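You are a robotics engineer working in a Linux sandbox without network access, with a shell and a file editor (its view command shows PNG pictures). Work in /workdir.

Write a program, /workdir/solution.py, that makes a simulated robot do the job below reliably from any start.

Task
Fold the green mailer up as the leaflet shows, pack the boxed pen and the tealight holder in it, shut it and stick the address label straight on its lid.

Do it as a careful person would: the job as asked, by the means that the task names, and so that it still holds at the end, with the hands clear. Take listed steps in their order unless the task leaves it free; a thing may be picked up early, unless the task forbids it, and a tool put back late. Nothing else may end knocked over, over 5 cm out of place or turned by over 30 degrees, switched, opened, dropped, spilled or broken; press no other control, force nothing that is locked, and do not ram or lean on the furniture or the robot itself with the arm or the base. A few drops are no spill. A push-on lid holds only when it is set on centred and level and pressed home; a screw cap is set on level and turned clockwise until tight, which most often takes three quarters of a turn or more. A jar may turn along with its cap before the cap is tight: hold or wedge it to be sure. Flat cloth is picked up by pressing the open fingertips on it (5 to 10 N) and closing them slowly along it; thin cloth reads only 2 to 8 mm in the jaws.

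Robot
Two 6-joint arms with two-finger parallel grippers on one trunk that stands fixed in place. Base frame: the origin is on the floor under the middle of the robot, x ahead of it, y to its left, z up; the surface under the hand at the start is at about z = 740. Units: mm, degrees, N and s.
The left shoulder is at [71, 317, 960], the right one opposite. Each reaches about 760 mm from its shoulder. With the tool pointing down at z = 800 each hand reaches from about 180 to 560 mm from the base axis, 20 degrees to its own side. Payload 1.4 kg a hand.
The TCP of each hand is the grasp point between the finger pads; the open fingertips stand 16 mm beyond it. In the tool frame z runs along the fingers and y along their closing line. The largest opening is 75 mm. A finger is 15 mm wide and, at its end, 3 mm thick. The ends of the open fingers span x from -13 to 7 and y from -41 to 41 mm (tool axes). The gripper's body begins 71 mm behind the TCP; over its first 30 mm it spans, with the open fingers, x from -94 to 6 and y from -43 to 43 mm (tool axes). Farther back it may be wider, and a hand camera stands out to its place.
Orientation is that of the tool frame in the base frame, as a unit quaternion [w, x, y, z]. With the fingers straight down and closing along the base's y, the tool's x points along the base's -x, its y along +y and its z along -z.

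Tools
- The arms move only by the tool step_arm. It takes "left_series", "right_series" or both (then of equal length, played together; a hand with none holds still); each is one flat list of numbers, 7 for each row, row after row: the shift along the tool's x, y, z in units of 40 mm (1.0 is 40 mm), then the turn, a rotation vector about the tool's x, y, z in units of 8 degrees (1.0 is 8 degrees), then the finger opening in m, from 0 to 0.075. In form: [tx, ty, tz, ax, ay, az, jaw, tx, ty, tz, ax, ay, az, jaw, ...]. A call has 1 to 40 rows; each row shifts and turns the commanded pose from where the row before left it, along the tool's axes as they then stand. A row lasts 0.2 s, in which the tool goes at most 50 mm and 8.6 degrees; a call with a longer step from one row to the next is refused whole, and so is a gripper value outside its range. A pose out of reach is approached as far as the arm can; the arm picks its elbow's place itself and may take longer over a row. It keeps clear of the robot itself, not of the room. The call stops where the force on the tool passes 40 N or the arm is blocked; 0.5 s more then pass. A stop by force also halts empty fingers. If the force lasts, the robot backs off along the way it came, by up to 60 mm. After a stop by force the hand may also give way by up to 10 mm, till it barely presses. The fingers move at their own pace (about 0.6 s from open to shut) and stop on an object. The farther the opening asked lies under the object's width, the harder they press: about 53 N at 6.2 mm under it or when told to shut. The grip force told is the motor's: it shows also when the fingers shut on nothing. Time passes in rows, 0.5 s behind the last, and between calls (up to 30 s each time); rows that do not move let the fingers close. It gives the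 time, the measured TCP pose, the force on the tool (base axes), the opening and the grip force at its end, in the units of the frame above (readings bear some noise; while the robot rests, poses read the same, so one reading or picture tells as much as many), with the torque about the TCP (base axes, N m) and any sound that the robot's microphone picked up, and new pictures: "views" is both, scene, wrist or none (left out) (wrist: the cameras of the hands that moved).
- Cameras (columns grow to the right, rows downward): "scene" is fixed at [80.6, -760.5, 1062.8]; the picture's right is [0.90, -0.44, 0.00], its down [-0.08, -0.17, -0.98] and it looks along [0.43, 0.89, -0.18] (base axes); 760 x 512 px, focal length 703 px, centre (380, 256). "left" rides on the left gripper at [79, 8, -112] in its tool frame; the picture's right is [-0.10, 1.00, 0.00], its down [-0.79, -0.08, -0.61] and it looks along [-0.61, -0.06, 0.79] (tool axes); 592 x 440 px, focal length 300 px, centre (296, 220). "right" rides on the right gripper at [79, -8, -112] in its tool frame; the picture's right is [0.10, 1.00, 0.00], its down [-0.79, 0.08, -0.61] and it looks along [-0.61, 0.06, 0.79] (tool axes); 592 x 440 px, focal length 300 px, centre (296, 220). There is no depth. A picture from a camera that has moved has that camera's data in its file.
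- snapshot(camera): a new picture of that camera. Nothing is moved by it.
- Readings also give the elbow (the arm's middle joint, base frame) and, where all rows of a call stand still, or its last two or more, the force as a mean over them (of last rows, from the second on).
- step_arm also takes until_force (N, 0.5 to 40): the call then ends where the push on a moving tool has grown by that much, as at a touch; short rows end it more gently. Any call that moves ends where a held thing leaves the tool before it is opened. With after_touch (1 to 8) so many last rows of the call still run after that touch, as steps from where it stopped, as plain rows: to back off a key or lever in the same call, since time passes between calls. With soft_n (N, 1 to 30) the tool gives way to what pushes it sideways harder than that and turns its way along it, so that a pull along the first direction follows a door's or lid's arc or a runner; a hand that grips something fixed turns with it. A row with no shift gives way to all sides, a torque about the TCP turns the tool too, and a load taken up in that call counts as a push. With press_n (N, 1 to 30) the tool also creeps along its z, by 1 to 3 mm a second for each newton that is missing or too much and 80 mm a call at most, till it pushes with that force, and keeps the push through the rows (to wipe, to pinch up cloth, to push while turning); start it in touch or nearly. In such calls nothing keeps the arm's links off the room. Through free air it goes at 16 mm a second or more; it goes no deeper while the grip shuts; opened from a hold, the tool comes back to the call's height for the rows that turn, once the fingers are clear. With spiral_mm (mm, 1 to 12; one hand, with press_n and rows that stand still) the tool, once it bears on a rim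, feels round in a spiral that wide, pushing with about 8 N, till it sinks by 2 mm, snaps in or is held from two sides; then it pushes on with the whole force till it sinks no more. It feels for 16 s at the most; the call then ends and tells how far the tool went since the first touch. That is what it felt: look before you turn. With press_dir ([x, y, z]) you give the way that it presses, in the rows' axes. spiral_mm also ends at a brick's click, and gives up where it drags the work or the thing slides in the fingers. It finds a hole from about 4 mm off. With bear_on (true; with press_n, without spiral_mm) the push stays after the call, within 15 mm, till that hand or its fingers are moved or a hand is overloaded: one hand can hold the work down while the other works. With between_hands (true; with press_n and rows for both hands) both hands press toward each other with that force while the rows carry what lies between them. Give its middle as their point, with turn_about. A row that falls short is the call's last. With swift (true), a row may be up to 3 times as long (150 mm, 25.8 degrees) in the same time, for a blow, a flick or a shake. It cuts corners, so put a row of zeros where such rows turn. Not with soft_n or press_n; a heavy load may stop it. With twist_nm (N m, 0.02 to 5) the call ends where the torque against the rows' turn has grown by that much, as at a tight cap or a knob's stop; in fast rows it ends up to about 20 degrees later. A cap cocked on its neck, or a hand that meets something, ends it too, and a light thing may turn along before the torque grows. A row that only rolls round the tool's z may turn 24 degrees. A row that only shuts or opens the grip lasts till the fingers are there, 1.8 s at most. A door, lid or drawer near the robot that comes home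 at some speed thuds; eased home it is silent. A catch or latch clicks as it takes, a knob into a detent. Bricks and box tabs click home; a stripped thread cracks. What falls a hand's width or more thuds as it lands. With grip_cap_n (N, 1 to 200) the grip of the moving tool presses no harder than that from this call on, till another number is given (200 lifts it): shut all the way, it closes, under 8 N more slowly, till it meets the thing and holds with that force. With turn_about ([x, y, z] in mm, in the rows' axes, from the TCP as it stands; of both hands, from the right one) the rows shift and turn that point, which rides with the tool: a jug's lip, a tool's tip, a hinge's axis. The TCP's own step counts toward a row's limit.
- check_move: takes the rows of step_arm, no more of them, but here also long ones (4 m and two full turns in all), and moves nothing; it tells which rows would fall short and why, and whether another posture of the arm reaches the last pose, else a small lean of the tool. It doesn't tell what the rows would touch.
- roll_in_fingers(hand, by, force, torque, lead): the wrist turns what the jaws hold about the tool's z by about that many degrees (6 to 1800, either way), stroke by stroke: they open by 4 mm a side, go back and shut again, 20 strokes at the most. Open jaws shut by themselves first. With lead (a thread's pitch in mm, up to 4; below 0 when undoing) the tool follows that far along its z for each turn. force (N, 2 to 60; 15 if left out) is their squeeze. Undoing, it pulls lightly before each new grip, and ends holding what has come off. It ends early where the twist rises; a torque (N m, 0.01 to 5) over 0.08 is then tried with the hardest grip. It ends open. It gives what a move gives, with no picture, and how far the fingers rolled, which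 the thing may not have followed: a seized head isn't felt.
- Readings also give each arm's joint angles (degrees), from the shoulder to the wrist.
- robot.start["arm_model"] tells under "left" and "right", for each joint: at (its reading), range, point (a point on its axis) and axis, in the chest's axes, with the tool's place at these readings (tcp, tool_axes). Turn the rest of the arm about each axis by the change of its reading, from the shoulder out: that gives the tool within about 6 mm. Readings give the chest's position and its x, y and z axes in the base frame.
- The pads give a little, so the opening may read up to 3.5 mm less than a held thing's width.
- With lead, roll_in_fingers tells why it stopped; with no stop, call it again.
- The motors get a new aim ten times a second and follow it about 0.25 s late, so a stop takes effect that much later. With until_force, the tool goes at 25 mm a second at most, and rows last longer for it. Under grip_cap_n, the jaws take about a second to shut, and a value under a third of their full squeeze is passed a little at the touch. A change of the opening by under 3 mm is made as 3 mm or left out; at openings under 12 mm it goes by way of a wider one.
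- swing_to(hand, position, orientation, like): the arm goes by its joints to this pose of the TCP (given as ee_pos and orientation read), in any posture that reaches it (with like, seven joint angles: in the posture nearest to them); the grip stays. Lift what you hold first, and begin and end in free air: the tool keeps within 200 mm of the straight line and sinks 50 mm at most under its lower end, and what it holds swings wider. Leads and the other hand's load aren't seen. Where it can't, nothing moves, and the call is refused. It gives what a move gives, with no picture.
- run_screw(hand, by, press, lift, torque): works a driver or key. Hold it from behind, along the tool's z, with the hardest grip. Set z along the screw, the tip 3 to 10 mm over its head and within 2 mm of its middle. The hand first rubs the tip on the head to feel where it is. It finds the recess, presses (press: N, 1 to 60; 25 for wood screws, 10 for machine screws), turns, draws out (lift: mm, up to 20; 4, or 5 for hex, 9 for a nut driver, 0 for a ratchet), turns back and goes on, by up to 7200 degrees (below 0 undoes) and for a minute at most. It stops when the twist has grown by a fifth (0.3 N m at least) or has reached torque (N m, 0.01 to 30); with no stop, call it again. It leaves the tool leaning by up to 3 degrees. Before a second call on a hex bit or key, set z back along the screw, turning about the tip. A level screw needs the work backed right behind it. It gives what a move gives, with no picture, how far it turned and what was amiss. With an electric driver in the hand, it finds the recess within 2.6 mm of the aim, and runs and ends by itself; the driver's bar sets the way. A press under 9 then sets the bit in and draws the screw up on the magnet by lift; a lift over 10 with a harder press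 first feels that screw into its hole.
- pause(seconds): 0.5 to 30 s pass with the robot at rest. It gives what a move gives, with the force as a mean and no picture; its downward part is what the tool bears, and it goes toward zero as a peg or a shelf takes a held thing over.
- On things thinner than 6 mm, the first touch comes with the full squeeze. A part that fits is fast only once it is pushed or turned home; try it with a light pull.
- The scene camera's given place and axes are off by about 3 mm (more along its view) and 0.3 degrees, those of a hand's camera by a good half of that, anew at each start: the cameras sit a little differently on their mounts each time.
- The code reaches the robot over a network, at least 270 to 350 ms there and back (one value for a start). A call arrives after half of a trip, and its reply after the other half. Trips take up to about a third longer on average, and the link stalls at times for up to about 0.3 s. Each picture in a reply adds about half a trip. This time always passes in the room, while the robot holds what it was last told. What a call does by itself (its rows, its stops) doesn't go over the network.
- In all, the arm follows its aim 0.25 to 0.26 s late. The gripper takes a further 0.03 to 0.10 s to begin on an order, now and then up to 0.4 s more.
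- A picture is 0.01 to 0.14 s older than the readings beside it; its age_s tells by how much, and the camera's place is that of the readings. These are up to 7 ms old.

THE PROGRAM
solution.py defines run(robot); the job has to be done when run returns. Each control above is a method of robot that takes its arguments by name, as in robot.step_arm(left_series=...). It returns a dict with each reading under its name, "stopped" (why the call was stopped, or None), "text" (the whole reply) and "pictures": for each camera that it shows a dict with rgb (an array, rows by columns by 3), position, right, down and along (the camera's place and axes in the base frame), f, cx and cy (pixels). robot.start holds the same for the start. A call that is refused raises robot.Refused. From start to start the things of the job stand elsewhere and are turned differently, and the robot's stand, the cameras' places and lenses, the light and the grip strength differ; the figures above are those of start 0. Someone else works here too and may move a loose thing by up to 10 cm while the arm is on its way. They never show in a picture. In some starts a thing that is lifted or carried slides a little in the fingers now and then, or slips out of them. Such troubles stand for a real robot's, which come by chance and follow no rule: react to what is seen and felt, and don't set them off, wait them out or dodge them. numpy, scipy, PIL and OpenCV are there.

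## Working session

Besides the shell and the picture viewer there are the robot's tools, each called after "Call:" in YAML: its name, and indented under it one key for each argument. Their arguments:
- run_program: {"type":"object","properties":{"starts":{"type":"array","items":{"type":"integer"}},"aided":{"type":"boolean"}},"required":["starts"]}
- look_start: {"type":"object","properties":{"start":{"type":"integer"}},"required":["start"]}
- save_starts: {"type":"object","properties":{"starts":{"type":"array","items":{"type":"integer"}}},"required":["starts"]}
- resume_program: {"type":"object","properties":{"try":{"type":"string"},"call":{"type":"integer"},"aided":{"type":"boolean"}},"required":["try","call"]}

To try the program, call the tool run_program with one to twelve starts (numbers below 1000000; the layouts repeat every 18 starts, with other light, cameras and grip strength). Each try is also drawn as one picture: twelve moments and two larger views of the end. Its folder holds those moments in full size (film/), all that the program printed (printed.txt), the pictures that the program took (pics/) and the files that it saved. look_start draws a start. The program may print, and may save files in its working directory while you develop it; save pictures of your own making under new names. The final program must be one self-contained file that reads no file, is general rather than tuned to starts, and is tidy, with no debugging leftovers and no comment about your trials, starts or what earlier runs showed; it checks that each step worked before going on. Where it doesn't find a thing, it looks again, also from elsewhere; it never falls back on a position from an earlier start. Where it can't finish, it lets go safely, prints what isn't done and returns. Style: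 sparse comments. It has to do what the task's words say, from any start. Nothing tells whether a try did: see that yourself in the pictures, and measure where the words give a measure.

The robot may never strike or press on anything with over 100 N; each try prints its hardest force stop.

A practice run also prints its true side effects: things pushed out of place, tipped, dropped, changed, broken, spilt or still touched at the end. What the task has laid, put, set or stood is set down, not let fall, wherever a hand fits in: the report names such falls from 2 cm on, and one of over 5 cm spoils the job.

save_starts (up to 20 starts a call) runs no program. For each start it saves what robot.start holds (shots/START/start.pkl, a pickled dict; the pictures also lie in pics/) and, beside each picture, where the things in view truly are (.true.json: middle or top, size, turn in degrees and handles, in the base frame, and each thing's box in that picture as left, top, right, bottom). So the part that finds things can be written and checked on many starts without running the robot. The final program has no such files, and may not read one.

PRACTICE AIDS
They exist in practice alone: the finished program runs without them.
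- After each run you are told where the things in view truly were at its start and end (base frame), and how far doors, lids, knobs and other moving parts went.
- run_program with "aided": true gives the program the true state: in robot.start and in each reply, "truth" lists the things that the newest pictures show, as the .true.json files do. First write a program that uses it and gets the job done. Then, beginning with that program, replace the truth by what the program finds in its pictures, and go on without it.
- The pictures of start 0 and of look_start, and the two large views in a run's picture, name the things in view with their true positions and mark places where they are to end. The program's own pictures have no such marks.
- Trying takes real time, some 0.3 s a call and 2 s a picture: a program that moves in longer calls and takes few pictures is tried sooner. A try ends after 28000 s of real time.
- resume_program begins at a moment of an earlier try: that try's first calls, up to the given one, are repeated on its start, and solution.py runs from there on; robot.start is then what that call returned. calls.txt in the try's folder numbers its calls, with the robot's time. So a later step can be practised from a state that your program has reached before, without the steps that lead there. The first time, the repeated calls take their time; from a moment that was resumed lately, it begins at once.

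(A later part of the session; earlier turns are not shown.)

```bash
cd /workdir && wc -l src/*.py exp/*.py && cat build.py dry.py
```

```text
  103 src/00_head.py
  118 src/10_kin.py
   97 src/20_card.py
  271 src/30_sight.py
  240 src/40_rig.py
   58 src/45_fold.py
   38 src/50_job.py
   40 exp/base.py
   42 exp/collect.py
   83 exp/dev.py
   26 exp/e1.py
  247 exp/e2.py
   37 exp/e3.py
   12 exp/e4.py
 1412 total
import sys,glob
parts=sorted(glob.glob('/workdir/src/*.py'))+sys.argv[1:]
open('/workdir/solution.py','w').write('\n\n'.join(open(p).read().rstrip('\n')+'\n' for p in parts))
import py_compile;py_compile.compile('/workdir/solution.py',cfile='/tmp/x.pyc',doraise=True)
"""dry.py [state-file-substring | x,y,yaw:stage] : runs solution.py's stages on a perfect, blind robot (reach check)."""
import sys,pickle,glob,os,numpy as np
sys.path.insert(0,'/workdir');os.makedirs('/tmp/dry',exist_ok=True);os.chdir('/tmp/dry')
import solution as S
from solution import *
class Fake:
    Refused=RuntimeError
    def __init__(s,T,jaw,t):
        s.T=T;s.jaw=jaw;s.t=t;s.start=s.reply();s.low=99;s.rows=0
    def reply(s):
        r=dict(t=round(s.t,1),stopped=None,text='',pictures={})
        for h in SIDE:
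            q=Rotation.from_matrix(s.T[h][:3,:3]).as_quat()
            r.update({h+'_ee_pos':list(s.T[h][:3,3].round(1)),h+'_orientation':[q[3],*q[:3]],h+'_finger_gap':s.jaw[h],h+'_wrist_force':[0,0,0],h+'_grasp_force':0})
        return r
    def step_arm(s,**k):
        for h in SIDE:
            A=np.reshape(k.get(h+'_series',[]),(-1,7))
            for r in A:
                if np.linalg.norm(r[:3])*40>50 or np.linalg.norm(r[3:6])*8>8.6: print('ROW TOO LONG',r)
                s.T[h]=s.T[h]@pose(r[:3]*40,rot(r[3:6]*8));s.jaw[h]=r[6]*1000;s.low=min(s.low,solve_arm(h,s.T[h])[1])
            s.t+=.2*len(A)
        s.t+=1;return s.reply()
    def snapshot(s,**k): return s.reply()
    def pause(s,**k): return s.reply()
def go(steps,place=None,first=None,angles={},quiet=False,state=None):
    f=Fake({h:PARK[h].copy() for h in SIDE},{h:75. for h in SIDE},0.);spy=S.SPY=S.Spy(f);spy.ang={n:150 for n in FOLDS};rig=S.RIG=Rig(spy);rig.dry=True;rig.rest=75;rig.gauge=0;spy.things={'boxed pen':dict(centre=[456,402,758],yaw=-58),'tealight holder':dict(centre=[389,339,759],yaw=-60),'address label':dict(centre=[360,-433,815],yaw=-111)}
    if place is not None: rig.track.x[PLACE]=place
    for k,v in angles.items(): rig.track.expect(k,v,2)
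    names=[n for n,_ in steps];out=[]
    for n,fn in steps[names.index(first):]:
        f.low=99;t=f.t
        try: fn(rig);out.append('%s %.0f (%.0fs)'%(n,f.low,f.t-t))
        except Failed as e:
            import traceback;tb=[x for x in traceback.extract_tb(sys.exc_info()[2]) if x.name not in('go','line','steps','move','route','way','travel')]
            out.append('%s FAILED %s @%s:%d'%(n,e,tb[-1].name,tb[-1].lineno));break
    print(place,'; '.join(out))
for n in ('say','est','clear','tell','cheat','rep','where'): setattr(S,n,lambda *a,**k:None)
S.look=lambda rig,*a,**k:[]
if __name__=='__main__':
    for p in sys.argv[2:]: go(S.STEPS,eval(p),sys.argv[1],getattr(S,'DRY_ANGLES',{}))
```

```bash
cd /workdir && cat src/00_head.py src/10_kin.py src/20_card.py
```

```text
"""Folds the green mailer, packs the pen and the tealight holder, shuts it and labels it."""
import re

import cv2
import numpy as np
from scipy.optimize import least_squares
from scipy.sparse.csgraph import dijkstra
from scipy.spatial.distance import cdist
from scipy.spatial.transform import Rotation

DESK = 740.0
UP = np.array([0.0, 0.0, 1.0])


class Failed(Exception):
    pass


def vec(*a):
    return np.array(a, float)


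def unit(v):
    return v / np.linalg.norm(v)


def wrap(a):
    return (a + 180.0) % 360.0 - 180.0


def cosd(a):
    return np.cos(np.radians(a))


def sind(a):
    return np.sin(np.radians(a))


def atan2d(y, x):
    return np.degrees(np.arctan2(y, x))


def rx(a):
    c, s = cosd(a), sind(a)
    return np.array([[1, 0, 0], [0, c, -s], [0, s, c]])


def ry(a):
    c, s = cosd(a), sind(a)
    return np.array([[c, 0, s], [0, 1, 0], [-s, 0, c]])


def rz(a):
    c, s = cosd(a), sind(a)
    return np.array([[c, -s, 0], [s, c, 0], [0, 0, 1]])


def rot(v):
    return cv2.Rodrigues(np.radians(np.asarray(v, float)))[0]


def rotvec(R):
    w = vec(R[2, 1] - R[1, 2], R[0, 2] - R[2, 0], R[1, 0] - R[0, 1]) / 2
    s, c = np.linalg.norm(w), (np.trace(R) - 1) / 2
    if c < -0.9:
        return np.degrees(Rotation.from_matrix(R).as_rotvec())
    return w * atan2d(s, c) / max(s, 1e-12)


def pose(p=(0, 0, 0), R=np.eye(3)):
    T = np.eye(4)
    T[:3, :3], T[:3, 3] = R, p
    return T


def inv(T):
    return pose(-T[:3, :3].T @ T[:3, 3], T[:3, :3].T)


def apply(T, P):
    return np.asarray(P, float) @ T[:3, :3].T + T[:3, 3]


def shifted(T, d):
    return pose(T[:3, 3] + d, T[:3, :3])


def blend(A, B, s):
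    turn = rot(s * rotvec(A[:3, :3].T @ B[:3, :3]))
    return pose(A[:3, 3] + s * (B[:3, 3] - A[:3, 3]), A[:3, :3] @ turn)


def apart(A, B):
    return np.linalg.norm(A[:3, 3] - B[:3, 3]), np.linalg.norm(rotvec(A[:3, :3].T @ B[:3, :3]))


def turn_about(point, turn):
    R = rot(turn)
    return pose(point - R @ np.asarray(point, float), R)


def grid(*axes):
    return np.stack(np.meshgrid(*axes, indexing='ij'), -1).reshape(-1, len(axes)).astype(float)
# ---------------------------------------------------------------- arm geometry

DOWN = np.diag([-1.0, 1.0, -1.0])
SIDE = {'left': 1, 'right': -1}
SHOULDER_Z = 960.0
UPPER, FORE, FORE_BEND = 264.0, np.hypot(245.0, 60.0), atan2d(60.0, 245.0)
WRIST_TO_TCP = vec(44.0, 0.0, 166.3)
LIMITS = np.array([[-140, 140], [-88, 118], [14, 175], [-88, 88], [-88, 88], [-118, 118]], float)


def arm_base(side):
    return vec(60.0, 300.0 * SIDE[side], SHOULDER_Z)


def chain(side, q):
    """Tool pose, and a point and the axis of each joint."""
    R0 = rz(q[0])
    p0 = arm_base(side)
    p1 = p0 + R0 @ vec(20, 0, 0)
    p2 = p1 + R0 @ ry(q[1]) @ vec(0, 0, UPPER)
    p3 = p2 + R0 @ ry(q[1] + q[2] - 90) @ vec(245, 0, 60)
    R3 = R0 @ ry(q[1] + q[2] + q[3] - 180)
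    p4 = p3 + R3 @ vec(0, 0, -74)
    R4 = R3 @ rx(q[4])
    R = R4 @ rz(q[5]) @ DOWN
    axes = np.array([UP, R0[:, 1], R0[:, 1], R0[:, 1], R3[:, 0], R4[:, 2]])
    return pose(p4 + R @ WRIST_TO_TCP, R), np.array([p0, p1, p2, p3, p4, p4]), axes


def solve_arm(side, T):
    """Joint angles for tool poses, and the least margin (degrees or half millimetres) to any limit."""
    x, y, z = np.moveaxis(T[..., :3, 3] - T[..., :3, :3] @ WRIST_TO_TCP - arm_base(side), -1, 0)
    yaw, M = atan2d(y, x), np.moveaxis(T[..., :3, :3] @ DOWN, (-2, -1), (0, 1))
    ahead, beside = cosd(yaw) * M[0] + sind(yaw) * M[1], cosd(yaw) * M[1] - sind(yaw) * M[0]
    pitch, spin = atan2d(ahead[2], M[2, 2]), atan2d(beside[0], beside[1])
    roll = -np.degrees(np.arcsin(np.clip(beside[2], -1, 1)))
    r, h = np.hypot(x, y) - 20 + 74 * sind(pitch), z + 74 * cosd(pitch)
    d = np.hypot(r, h)
    bend = np.degrees(np.arccos(np.clip((d * d - UPPER ** 2 - FORE ** 2) / (2 * UPPER * FORE), -1, 1)))
    shoulder = atan2d(r, h) - atan2d(FORE * sind(bend), UPPER + FORE * cosd(bend))
    elbow = bend + FORE_BEND
    q = np.stack([yaw, shoulder, elbow, pitch + 180 - shoulder - elbow, roll, spin], -1)
    slack = np.minimum(q - LIMITS[:, 0], LIMITS[:, 1] - q)
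    slack[..., 2] = np.minimum(LIMITS[2, 1] - elbow, (UPPER + FORE - d) / 2)
    return q, slack.min(-1)


# Errors of the readings: joint offsets, give under gravity, tool offset, base offset.
ERROR_SPREAD = vec(2, 2, 2, 3, 2, 2, .001, .1, .15, .5, .6, .1, 4, 4, 4, .5, .5, .5, 9, 9, 6, .7, .7, .7)


def true_pose(side, q, error):
    T, points, axes = chain(side, q)
    masses = ((1, (points[1] + points[2]) / 2, 1.3), (2, (points[2] + points[3]) / 2, 1.0),
              (3, (points[3] + points[4]) / 2, 0.45), (4, points[4], 0.4), (5, apply(T, (-40, 0, -90)), 0.7))
    torque = np.zeros(6)
    for last, centre, mass in masses:
        lever = centre - points[:last + 1]
        torque[:last + 1] += (axes[:last + 1, 1] * lever[:, 0] - axes[:last + 1, 0] * lever[:, 1]) * mass * 0.00981
    base = pose(arm_base(side))
    mount = base @ pose(error[18:21], rot(error[21:24])) @ inv(base)
    return mount @ chain(side, q + error[:6] + error[6:12] * torque)[0] @ pose(error[12:15], rot(error[15:18]))


def joints_for(side, T, error):
    """The joint readings at which the tool is truly at T, and their margin."""
    aim = T
    for _ in range(3):
        aim = aim @ inv(true_pose(side, solve_arm(side, aim)[0], error)) @ T
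    return solve_arm(side, aim)


def read_pose(reply, side):
    w, x, y, z = reply[side + '_orientation']
    return pose(reply[side + '_ee_pos'], Rotation.from_quat([x, y, z, w]).as_matrix())


# ---------------------------------------------------------------- shape of a hand

TIP = vec(0.0, 0.0, 16.5)
# Cuts through a finger: z, its two ends in x, its thickness.
FINGER = np.array([[16, -6, 6, 3], [0, -19, 6, 5], [-13, -31, 6, 7.5], [-35, -55, 6, 17], [-52, -88, 6, 23],
                   [-68, -94, 6, 23]], float)


def finger_points(jaw, sign):
    points = []
    for z in np.arange(16, -70, -7.0):
        back, front, thick = (np.interp(-z, -FINGER[:, 0], FINGER[:, k]) for k in (1, 2, 3))
        for x in np.linspace(back, front, 2 + int((front - back) / 14)):
            points += [(x, sign * jaw / 2, z), (x, sign * (jaw / 2 + thick), z)]
    return np.array(points)


def rod(a, b, radius):
    count = 2 + int(np.linalg.norm(np.subtract(a, b)) / max(radius, 10) * 1.2)
    return np.c_[np.linspace(a, b, count), np.full(count, radius)]


def hand_parts(side, jaw):
    """Fingers, body, wrist, boom and camera as rows of balls (x, y, z, radius) in the tool frame."""
    fingers = [finger_points(jaw, sign) for sign in (1, -1)]
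    body = grid(np.linspace(-86, -4, 6), np.linspace(-38, 38, 6), [-80])
    body = np.vstack([body, grid([-72, -16], [-34, 34], [-102])])
    camera = (85, 8 * SIDE[side], -120)
    return [np.c_[f, np.zeros(len(f))] for f in fingers] + [
        np.c_[body, np.full(len(body), 11.0)], rod((-44, 0, -112), (-44, 0, -175), 33),
        rod((-15, 2 * SIDE[side], -128), camera, 7), rod(camera, camera, 17)]


def arm_parts(side, q, T, jaw):
    """The same in the base frame, then the wrist's motors and the links."""
    plain, points, axes = chain(side, q)
    ahead = rz(q[0]) @ ry(q[1] + q[2] - 90)
    wrist, bend, near, far = apply(T @ inv(plain), [points[4], points[3], points[4] + 50 * axes[4], points[4] + 72 * axes[4]])
    parts = [np.c_[apply(T, p[:, :3]), p[:, 3]] for p in hand_parts(side, jaw)]
    return parts + [rod(near, far, 36), rod(near, bend, 30), rod(wrist, bend, 38),
                    rod(bend, points[2] + ahead @ vec(40, 0, 60), 36), rod(points[2], points[1], 46)]
# ---------------------------------------------------------------- the blank
# Mailer frame: u to the right, v to the lid, z up from the desk, origin in the middle of the base.

CARD = 2.6
OUT = {'right': 1, 'left': -1}
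OTHER = {'right': 'left', 'left': 'right'}
HALF_U, HALF_V, HEIGHT = 98.3, 59.0, 69.0
EAR_U, WING_U, LID = 94.8, 87.0, 114.5


class Panel:
    """A convex piece of card; the outline's last side is the crease to its parent."""

    def __init__(self, name, parent, outline, cut):
        self.name, self.parent = name, parent
        self.corners = np.c_[np.array(outline, float), np.full(len(outline), CARD / 2)]
        self.middle = self.corners.mean(0)
        sides = np.roll(self.corners, -1, 0) - self.corners
        normals = np.cross(sides, UP) / np.linalg.norm(sides, axis=1)[:, None]
        self.normals = normals * np.sign(((self.corners - self.middle) * normals).sum(1))[:, None]
        self.offsets = (self.normals * self.corners).sum(1)
        self.pivot, self.axis = self.corners[0], np.cross(UP, self.normals[-1])
        rim = []
        for k, side in enumerate(sides):
            length = np.linalg.norm(side)
            count = max(1, int(length / 5))
            rim += [np.r_[self.corners[k] + side * t, self.normals[k], cut[k] == 'c']
                    for t in (np.arange(count) + 0.5) / count if length > 8 and cut[k] != '-']
        self.rim = np.array(rim)

    def outside(self, P):
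        return (P @ self.normals.T - self.offsets).max(-1)


def make_panels():
    def both(half):
        return half + [(-u, v) for u, v in half[::-1]]

    # Sides are c: cut, f: fold, -: of no use to the eye.
    panels = [Panel('base', None, both([(HALF_U, -HALF_V), (HALF_U, HALF_V)]), 'ffff'),
              Panel('front', 'base', both([(EAR_U, -HALF_V), (EAR_U, -128.3), (12, -128.3)]), 'fc-cff'),
              Panel('back', 'base', both([(EAR_U, HALF_V), (EAR_U, 128)]), 'ffff'),
              Panel('lid', 'back', both([(WING_U, 128), (WING_U, 242.5)]), 'ffff'),
              Panel('tuck', 'lid', both([(82, 242.5), (82, 286), (79.4, 296), (72, 303.2), (62, 305.8)]), 'cccccccccf')]
    ear = [(EAR_U, 64), (149.7, 64), (149.7, 111), (124.6, 124.7), (EAR_U, 126)]
    wing = [(WING_U, 130), (92, 131), (110, 138), (131, 157), (146.5, 180), (146.5, 216), (WING_U, 236.7)]
    for side, s in OUT.items():
        def strip(near, near_v, far, far_v):
            return [(s * near, -near_v), (s * far, -far_v), (s * far, far_v), (s * near, near_v)]

        panels += [Panel(side + ' front ear', 'front', [(s * u, -v) for u, v in ear], 'ccccf'),
                   Panel(side + ' back ear', 'back', [(s * u, v) for u, v in ear], 'ccccf'),
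                   Panel(side + ' outer', 'base', strip(HALF_U, 60.6, 167.4, 60.6), 'cfcf'),
                   Panel(side + ' top', side + ' outer', strip(167.4, 56.6, 174, 56.6), '-f-f'),
                   Panel(side + ' inner', side + ' top', strip(174, 56.4, 241.3, 53.4), 'cccf'),
                   Panel(side + ' wing', 'lid', [(s * u, v) for u, v in wing], '-cccccf')]
    return panels


PANELS = make_panels()
INDEX = {p.name: k for k, p in enumerate(PANELS)}
FOLDS = [p.name for p in PANELS[1:]]
CARRIES = np.eye(len(PANELS))
for _k, _panel in enumerate(PANELS[1:], 1):
    CARRIES[_k] += CARRIES[INDEX[_panel.parent]]


def mailer_frame(place):
    return pose((place[0], place[1], DESK), rz(place[2]))


def panel_frames(M, angles):
    frames = [M]
    for panel, angle in zip(PANELS[1:], angles):
        frames.append(frames[INDEX[panel.parent]] @ turn_about(panel.pivot, panel.axis * angle))
    return frames


def card_distance(frames, balls):
    """Distance of each ball from each panel."""
    rows = []
    for panel, T in zip(PANELS, frames):
        P = apply(inv(T), balls[:, :3])
        rows.append(np.hypot(np.maximum(panel.outside(P), 0), P[:, 2] - CARD / 2) - CARD / 2 - balls[:, 3])
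    return np.array(rows)


def card_hit(frames, eye, P):
    """For rays from the eye through the points P: how far along (1 is at P) they first meet card."""
    first = np.full(len(P), np.inf)
    for panel, T in zip(PANELS, frames):
        e, Q = apply(inv(T), eye), apply(inv(T), P)
        face = CARD if e[2] > CARD / 2 else 0.0
        t = (face - e[2]) / np.where(np.abs(Q[:, 2] - e[2]) < 1e-6, 1e-6, Q[:, 2] - e[2])
        hit = (t > 0) & (panel.outside(e + (Q - e) * t[:, None]) < 0)
        first[hit] = np.minimum(first[hit], t[hit])
    return first
```

```bash
cd /workdir && cat src/30_sight.py
```

```text
# ---------------------------------------------------------------- pictures


class View:
    """A picture with the pose T of its camera."""

    def __init__(self, name, picture):
        self.name, self.f = name, picture['f']
        self.centre = vec(picture['cx'], picture['cy']) - 0.5
        axes = np.c_[picture['right'], picture['down'], picture['along']]
        self.given = self.T = pose(picture['position'], Rotation.from_matrix(axes).as_matrix())
        self.rgb = cv2.GaussianBlur(picture['rgb'].astype(np.float32), (0, 0), 0.7)
        r, g, b = cv2.split(self.rgb)
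        self.excess = g - r
        self.green, self.yellow = (g - r) / (g + r + 20), (g - b) / (g + b + 20)
        self.clear = np.ones(g.shape, np.float32)

    def pixel(self, P, T=None):
        Q = apply(inv(self.T if T is None else T), P)
        return np.where(Q[..., 2:] > 15, Q[..., :2] / np.maximum(Q[..., 2:], 1) * self.f + self.centre, -1e4)

    def ray(self, px):
        px = (np.asarray(px, float) - self.centre) / self.f
        return np.concatenate([px, np.ones(px.shape[:-1] + (1,))], -1) @ self.T[:3, :3].T

    def onto(self, px, z):
        ray, eye = self.ray(px), self.T[:3, 3]
        return eye + ray * (z - eye[2]) / np.minimum(ray[..., 2:], -1e-3)

    def hide(self, parts):
        """Marks where the robot is in the way."""
        for part in parts:
            Q = apply(inv(self.T), part[:, :3])
            ahead = Q[:, 2] > part[:, 3] + 12
            if ahead.sum() < 2:
                continue
            ring = np.array([(cosd(a), sind(a)) for a in range(0, 360, 45)])
            spread = (part[ahead, 3] + 2.5)[:, None, None] * ring
            px = (Q[ahead, None, :2] + spread) / Q[ahead, None, 2:] * self.f + self.centre
            cv2.fillConvexPoly(self.clear, cv2.convexHull(np.int32(np.clip(px.reshape(-1, 2), -5000, 5000))), 0.0)


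def sample(image, px, blank=0.0):
    flat = np.float32(px).reshape(-1, 2)
    rows = np.zeros((-(-len(flat) // 1024) * 1024 or 1024, 2), np.float32)
    rows[:len(flat)] = flat
    out = cv2.remap(image, rows.reshape(-1, 1024, 2), None, cv2.INTER_LINEAR, borderValue=(blank,) * 3)
    return out.reshape((-1,) + image.shape[2:])[:len(flat)].reshape(np.shape(px)[:-1] + image.shape[2:])


def across(view, P, along, T=None):
    """Where edge points show, and the picture's unit normal to the edge there."""
    px = view.pixel(P, T)
    t = view.pixel(P + along, T) - px
    return px, np.c_[t[:, 1], -t[:, 0]] / np.maximum(np.linalg.norm(t, axis=1), 1e-9)[:, None]


def nearest_peak(response, offsets, valid):
    """In each row, the place of the strong valid peak that lies nearest to the middle."""
    left, mid, right = response[:, :-2], response[:, 1:-1], response[:, 2:]
    peak = valid[:, 1:-1] & (mid >= left) & (mid > right)
    peak &= mid > 0.5 * np.where(peak, mid, 0).max(1, keepdims=True)
    k = np.where(peak, np.abs(offsets[1:-1]), np.inf).argmin(1)
    rows = np.arange(len(k))
    a, b, c = left[rows, k], mid[rows, k], right[rows, k]
    shift = np.clip(0.5 * (a - c) / np.minimum(a - 2 * b + c, -1e-6), -1, 1)
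    return offsets[1:-1][k] + shift * (offsets[1] - offsets[0]), peak.any(1)


FINGER_OUTLINE = np.array([(-29.1, 0.8, -12.6), (-19.1, 0.1, -0.7), (-6.9, 0, 12.4), (-4.2, -0.1, 14.1),
                           (4.9, 0.2, 15.1), (6.2, 2.4, 14.2), (5.9, 7.5, -12.2), (6.3, 22.2, -48.1)])


def camera_mount(view, mount, jaw):
    """The camera's pose in the tool frame, from the outline of the open fingers."""
    P, along = [], []
    for sign in (1, -1):
        line = (FINGER_OUTLINE + vec(0, jaw / 2, 0)) * vec(1, sign, 1)
        for a, b in zip(line[:-1], line[1:]):
            count = int(max(3, np.linalg.norm(b - a) / 2.5))
            P += [a + (b - a) * t for t in (np.arange(count) + 0.5) / count]
            along += [unit(b - a) * sign] * count
    P, along, light, x = np.array(P), np.array(along), view.rgb.mean(-1), np.zeros(6)

    def placed(x):
        return mount @ pose(x[:3], rot(x[3:]))

    for reach in (10, 4, 2, 2):
        px, n = across(view, P, along, placed(x))
        t = np.arange(-reach - 1.5, reach + 1.6, 0.5)
        profile = sample(light, px[:, None] + t[:, None] * n[:, None])
        rise = profile[:, 4:] - profile[:, :-4]
        shift, ok = nearest_peak(rise, t[2:-2], rise > 12)
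        seen = px + shift[:, None] * n
        x = least_squares(lambda x: np.r_[2 * ((view.pixel(P, placed(x)) - seen) * n).sum(1)[ok], x[:3] / 1.5,
                                          x[3:] / 0.2], x, loss='soft_l1').x
    return placed(x), np.mean(ok & (np.abs(shift) < 0.6))


# ---------------------------------------------------------------- tracking the mailer

RIM = np.vstack([np.c_[p.rim, np.full(len(p.rim), k)] for k, p in enumerate(PANELS)])
RIM_PANEL = RIM[:, 7].astype(int)
ERRORS = {'left': slice(0, 24), 'right': slice(24, 48), 'scene': slice(48, 54)}
PLACE, ANGLES = slice(54, 57), slice(57, 73)


class Outline:
    """The edges of the card that a view should show: steps from green to anything else, and cut edges on green."""

    def __init__(self, view, frames):
        F, eye = np.array(frames)[RIM_PANEL], view.T[:3, 3]
        P = np.einsum('nij,nj->ni', F[:, :3, :3], RIM[:, :3]) + F[:, :3, 3]
        out, face = np.einsum('nij,nj->ni', F[:, :3, :3], RIM[:, 3:6]), F[:, :3, 2]
        face = face * np.sign(((eye - P) * face).sum(1))[:, None]
        keep = sample(view.clear, view.pixel(P)) > 0.99
        P, out, face, cut, panel = P[keep], out[keep], face[keep], RIM[keep, 6] > 0, RIM_PANEL[keep]
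        edge, along = P + face * CARD / 2, np.cross(out, face)
        px, n = across(view, edge, along)
        n *= np.sign(((view.pixel(edge + out) - px) * n).sum(1))[:, None]
        width = ((view.pixel(edge - face * CARD) - px) * n).sum(1)
        far = np.linalg.norm(edge - eye, axis=1)
        seen = (1 - card_hit(frames, eye, edge)) * far < 2

        def green_at(offset):
            return np.isfinite(card_hit(frames, eye, eye + view.ray(px + offset[:, None] * n)))

        inner, outer = green_at(np.full(len(px), -3.0)), green_at(np.maximum(width, 0) + 3)
        step = seen & inner & ~outer & ~green_at(np.full(len(px), 1.5))
        line = seen & inner & outer & cut & (width > 1.0)
        keep = step | line
        self.P, self.n, self.line = np.where(line[:, None], P, edge)[keep], n[keep], line[keep]
        self.width, self.panel, self.scale = width[keep], panel[keep], view.f / far[keep]
        self.view, self.frames, self.px = view, frames, view.pixel(self.P)

    def slopes(self):
        """How far the edges move in the picture with the camera's pose, the mailer's place and the folds."""
        T, rad = self.view.T, np.pi / 180
        Q = apply(inv(T), self.P)
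        g = np.c_[self.n, -(self.n * Q[:, :2]).sum(1) / Q[:, 2]] * self.view.f / Q[:, 2:]
        w = g @ T[:3, :3].T
        columns = [-g, np.cross(g, Q) * rad, w[:, :2], np.cross(self.P - self.frames[0][:3, 3], w)[:, 2:] * rad]
        for k in range(1, len(PANELS)):
            F = self.frames[k]
            turn = np.cross(self.P - apply(F, PANELS[k].pivot), w) @ (F[:3, :3] @ PANELS[k].axis)
            columns.append((turn * CARRIES[self.panel, k] * rad)[:, None])
        return np.hstack(columns)

    def measure(self, reach):
        """How many pixels from its place each edge is seen, and whether it is seen."""
        view, most = self.view, np.ceil(np.max(reach, initial=2))
        t = np.arange(-most - 4.5, most + 4.6, 0.5)
        px = self.px[:, None] + t[:, None] * self.n[:, None]
        green, excess, clear = (sample(image, px) for image in (view.green, view.excess, view.clear))

        def at(profile, steps):
            return profile[:, 8 + steps:len(t) - 8 + steps]

        near = (np.abs(t[8:-8]) <= np.reshape(reach, (-1, 1))) & (at(clear, -6) > 0.99) & (at(clear, 6) > 0.99)
        fall = at(excess, -2) - at(excess, 2)
        step = nearest_peak(fall, t[8:-8], near & (at(green, -6) > 0.08) & (at(green, 5) < 0.04) & (fall > 5))
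        wide = (self.width > 4)[:, None]
        rims = np.where(wide, np.minimum(at(excess, -8), at(excess, 8)), np.minimum(at(excess, -6), at(excess, 6)))
        dip = rims - (at(excess, -1) + at(excess, 1)) / 2
        line = nearest_peak(dip, t[8:-8], near & (rims > 9) & (dip > 0.45 * rims))
        return np.where(self.line, line[0], step[0]), np.where(self.line, line[1], step[1])


class Tracker:
    """Kalman filter over the errors of both arms and of the scene camera, the mailer's place and its folds."""

    def __init__(self):
        self.x = np.zeros(73)
        self.P = np.diag(np.r_[ERROR_SPREAD, ERROR_SPREAD, 3, 3, 6, 0.3, 0.3, 0.3, 100, 100, 30, np.full(16, 0.3)] ** 2)
        self.mount = {}

    @property
    def place(self):
        return self.x[PLACE]

    @property
    def M(self):
        return mailer_frame(self.place)

    def error(self, side):
        return self.x[ERRORS[side]]

    def angle(self, name):
        return self.x[ANGLES][FOLDS.index(name)]

    def doubt(self, name):
        return np.sqrt(np.diag(self.P)[ANGLES][FOLDS.index(name)])

    def frames(self):
        return panel_frames(self.M, self.x[ANGLES])

    def expect(self, name, angle, doubt):
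        k = ANGLES.start + FOLDS.index(name)
        self.P[k, :] = self.P[:, k] = 0
        self.x[k], self.P[k, k] = angle, doubt ** 2

    def loosen(self, shift, turn):
        self.P[PLACE, PLACE] += np.diag(vec(shift, shift, turn) ** 2)

    def camera(self, view, x=None):
        e = (self.x if x is None else x)[ERRORS[view.name]]
        if view.name == 'scene':
            return view.given @ pose(e[:3], rot(e[3:]))
        return true_pose(view.name, view.joints, e) @ self.mount[view.name]

    def fit(self, view, reaches=(30, 18, 10, 6, 3, 2, 2)):
        """Takes in a picture if enough of the card's edges are found in it; gives the share found of each panel."""
        start = self.camera(view)
        H = np.zeros((25, 73))
        H[6:, 54:] = np.eye(19)
        for k in range(73)[ERRORS[view.name]]:
            D = inv(start) @ self.camera(view, self.x + 0.01 * np.eye(73)[k])
            H[:6, k] = np.r_[D[:3, 3], rotvec(D[:3, :3])] / 0.01
        wobble = 0.2 if view.name == 'scene' else 1.0
        S = H @ self.P @ H.T + np.diag(np.r_[np.full(3, 0.5 * wobble), np.full(3, 0.12 * wobble), np.full(19, 0.02)] ** 2)
        prior, y = np.linalg.inv(S), np.zeros(25)
        for most in reaches:
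            view.T = start @ pose(y[:3], rot(y[3:6]))
            edges = Outline(view, panel_frames(mailer_frame(self.place + y[6:9]), self.x[ANGLES] + y[9:]))
            J = edges.slopes()
            miss, found = edges.measure(np.clip(3 * np.sqrt((J @ S * J).sum(1)), 2, most))
            step, noise = np.zeros(25), 0.5 + edges.scale * np.where(edges.line, 1.5, 1.0)
            for _ in range(4):
                weight = found / (1 + ((miss - J @ step) / (0.3 + most / 3)) ** 2) / noise ** 2
                A = prior + (J.T * weight) @ J
                step = np.linalg.solve(A, J.T @ (weight * miss) - prior @ y)
            y += step
        view.T = start @ pose(y[:3], rot(y[3:6]))
        view.edges, view.good = edges, found & (np.abs(miss - J @ step) < 0.8 + 0.6 * edges.scale)
        view.share, view.surprise = view.good.sum() / (len(found) + 10), y @ prior @ y
        if view.share < 0.4:
            view.T = start
            return False
        gain = self.P @ H.T @ prior
        self.x += gain @ y
        self.P -= gain @ (S - np.linalg.inv(A)) @ gain.T
        self.P = (self.P + self.P.T) / 2
        return True

    def search(self, views, shift, turn):
        """Looks for the mailer, folded as it is believed to be, far round its last place."""
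        frames = panel_frames(np.eye(4), self.x[ANGLES])
        F = np.array(frames)[RIM_PANEL]
        inner, outer = (np.einsum('nij,nj->ni', F[:, :3, :3], RIM[:, :3] + d * RIM[:, 3:6]) + F[:, :3, 3] for d in (-9, 12))
        place, tests = self.place.copy(), []
        for view in views:
            view.T = self.camera(view)
            card, wood = (view.green > 0.08) & (view.yellow > 0.03), (view.green < -0.05) & (view.yellow > 0.09)
            free = np.isinf(card_hit(frames, apply(inv(self.M), view.T[:3, 3]), outer))
            tests.append((view, cv2.GaussianBlur((np.float32(card) - 0.7 * wood) * view.clear, (0, 0), 1.5),
                          np.vstack([inner[::5], outer[free][::3]]),
                          np.r_[np.ones(len(inner[::5])), -np.ones(len(outer[free][::3]))]))
        for reach, step, swing, notch in ((shift, 12, turn, 5), (12, 3, 6, 1.5)):
            offsets = np.c_[grid(*[np.arange(-reach, reach + 1, step)] * 2)]
            offsets, best = np.c_[offsets, np.zeros(len(offsets))], (-np.inf, place)
            for yaw in np.arange(-swing, swing + 0.1, notch):
                M = mailer_frame(place + vec(0, 0, yaw))
                score = sum(sample(image, view.pixel(apply(M, P) + offsets[:, None])) @ sign
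                            for view, image, P, sign in tests)
                if score.max() > best[0]:
                    best = score.max(), place + offsets[score.argmax()] + vec(0, 0, yaw)
            place = best[1]
        self.P[PLACE, :] = self.P[:, PLACE] = 0
        self.x[PLACE] = place
        self.loosen(10, 3)
        return best[0]
```

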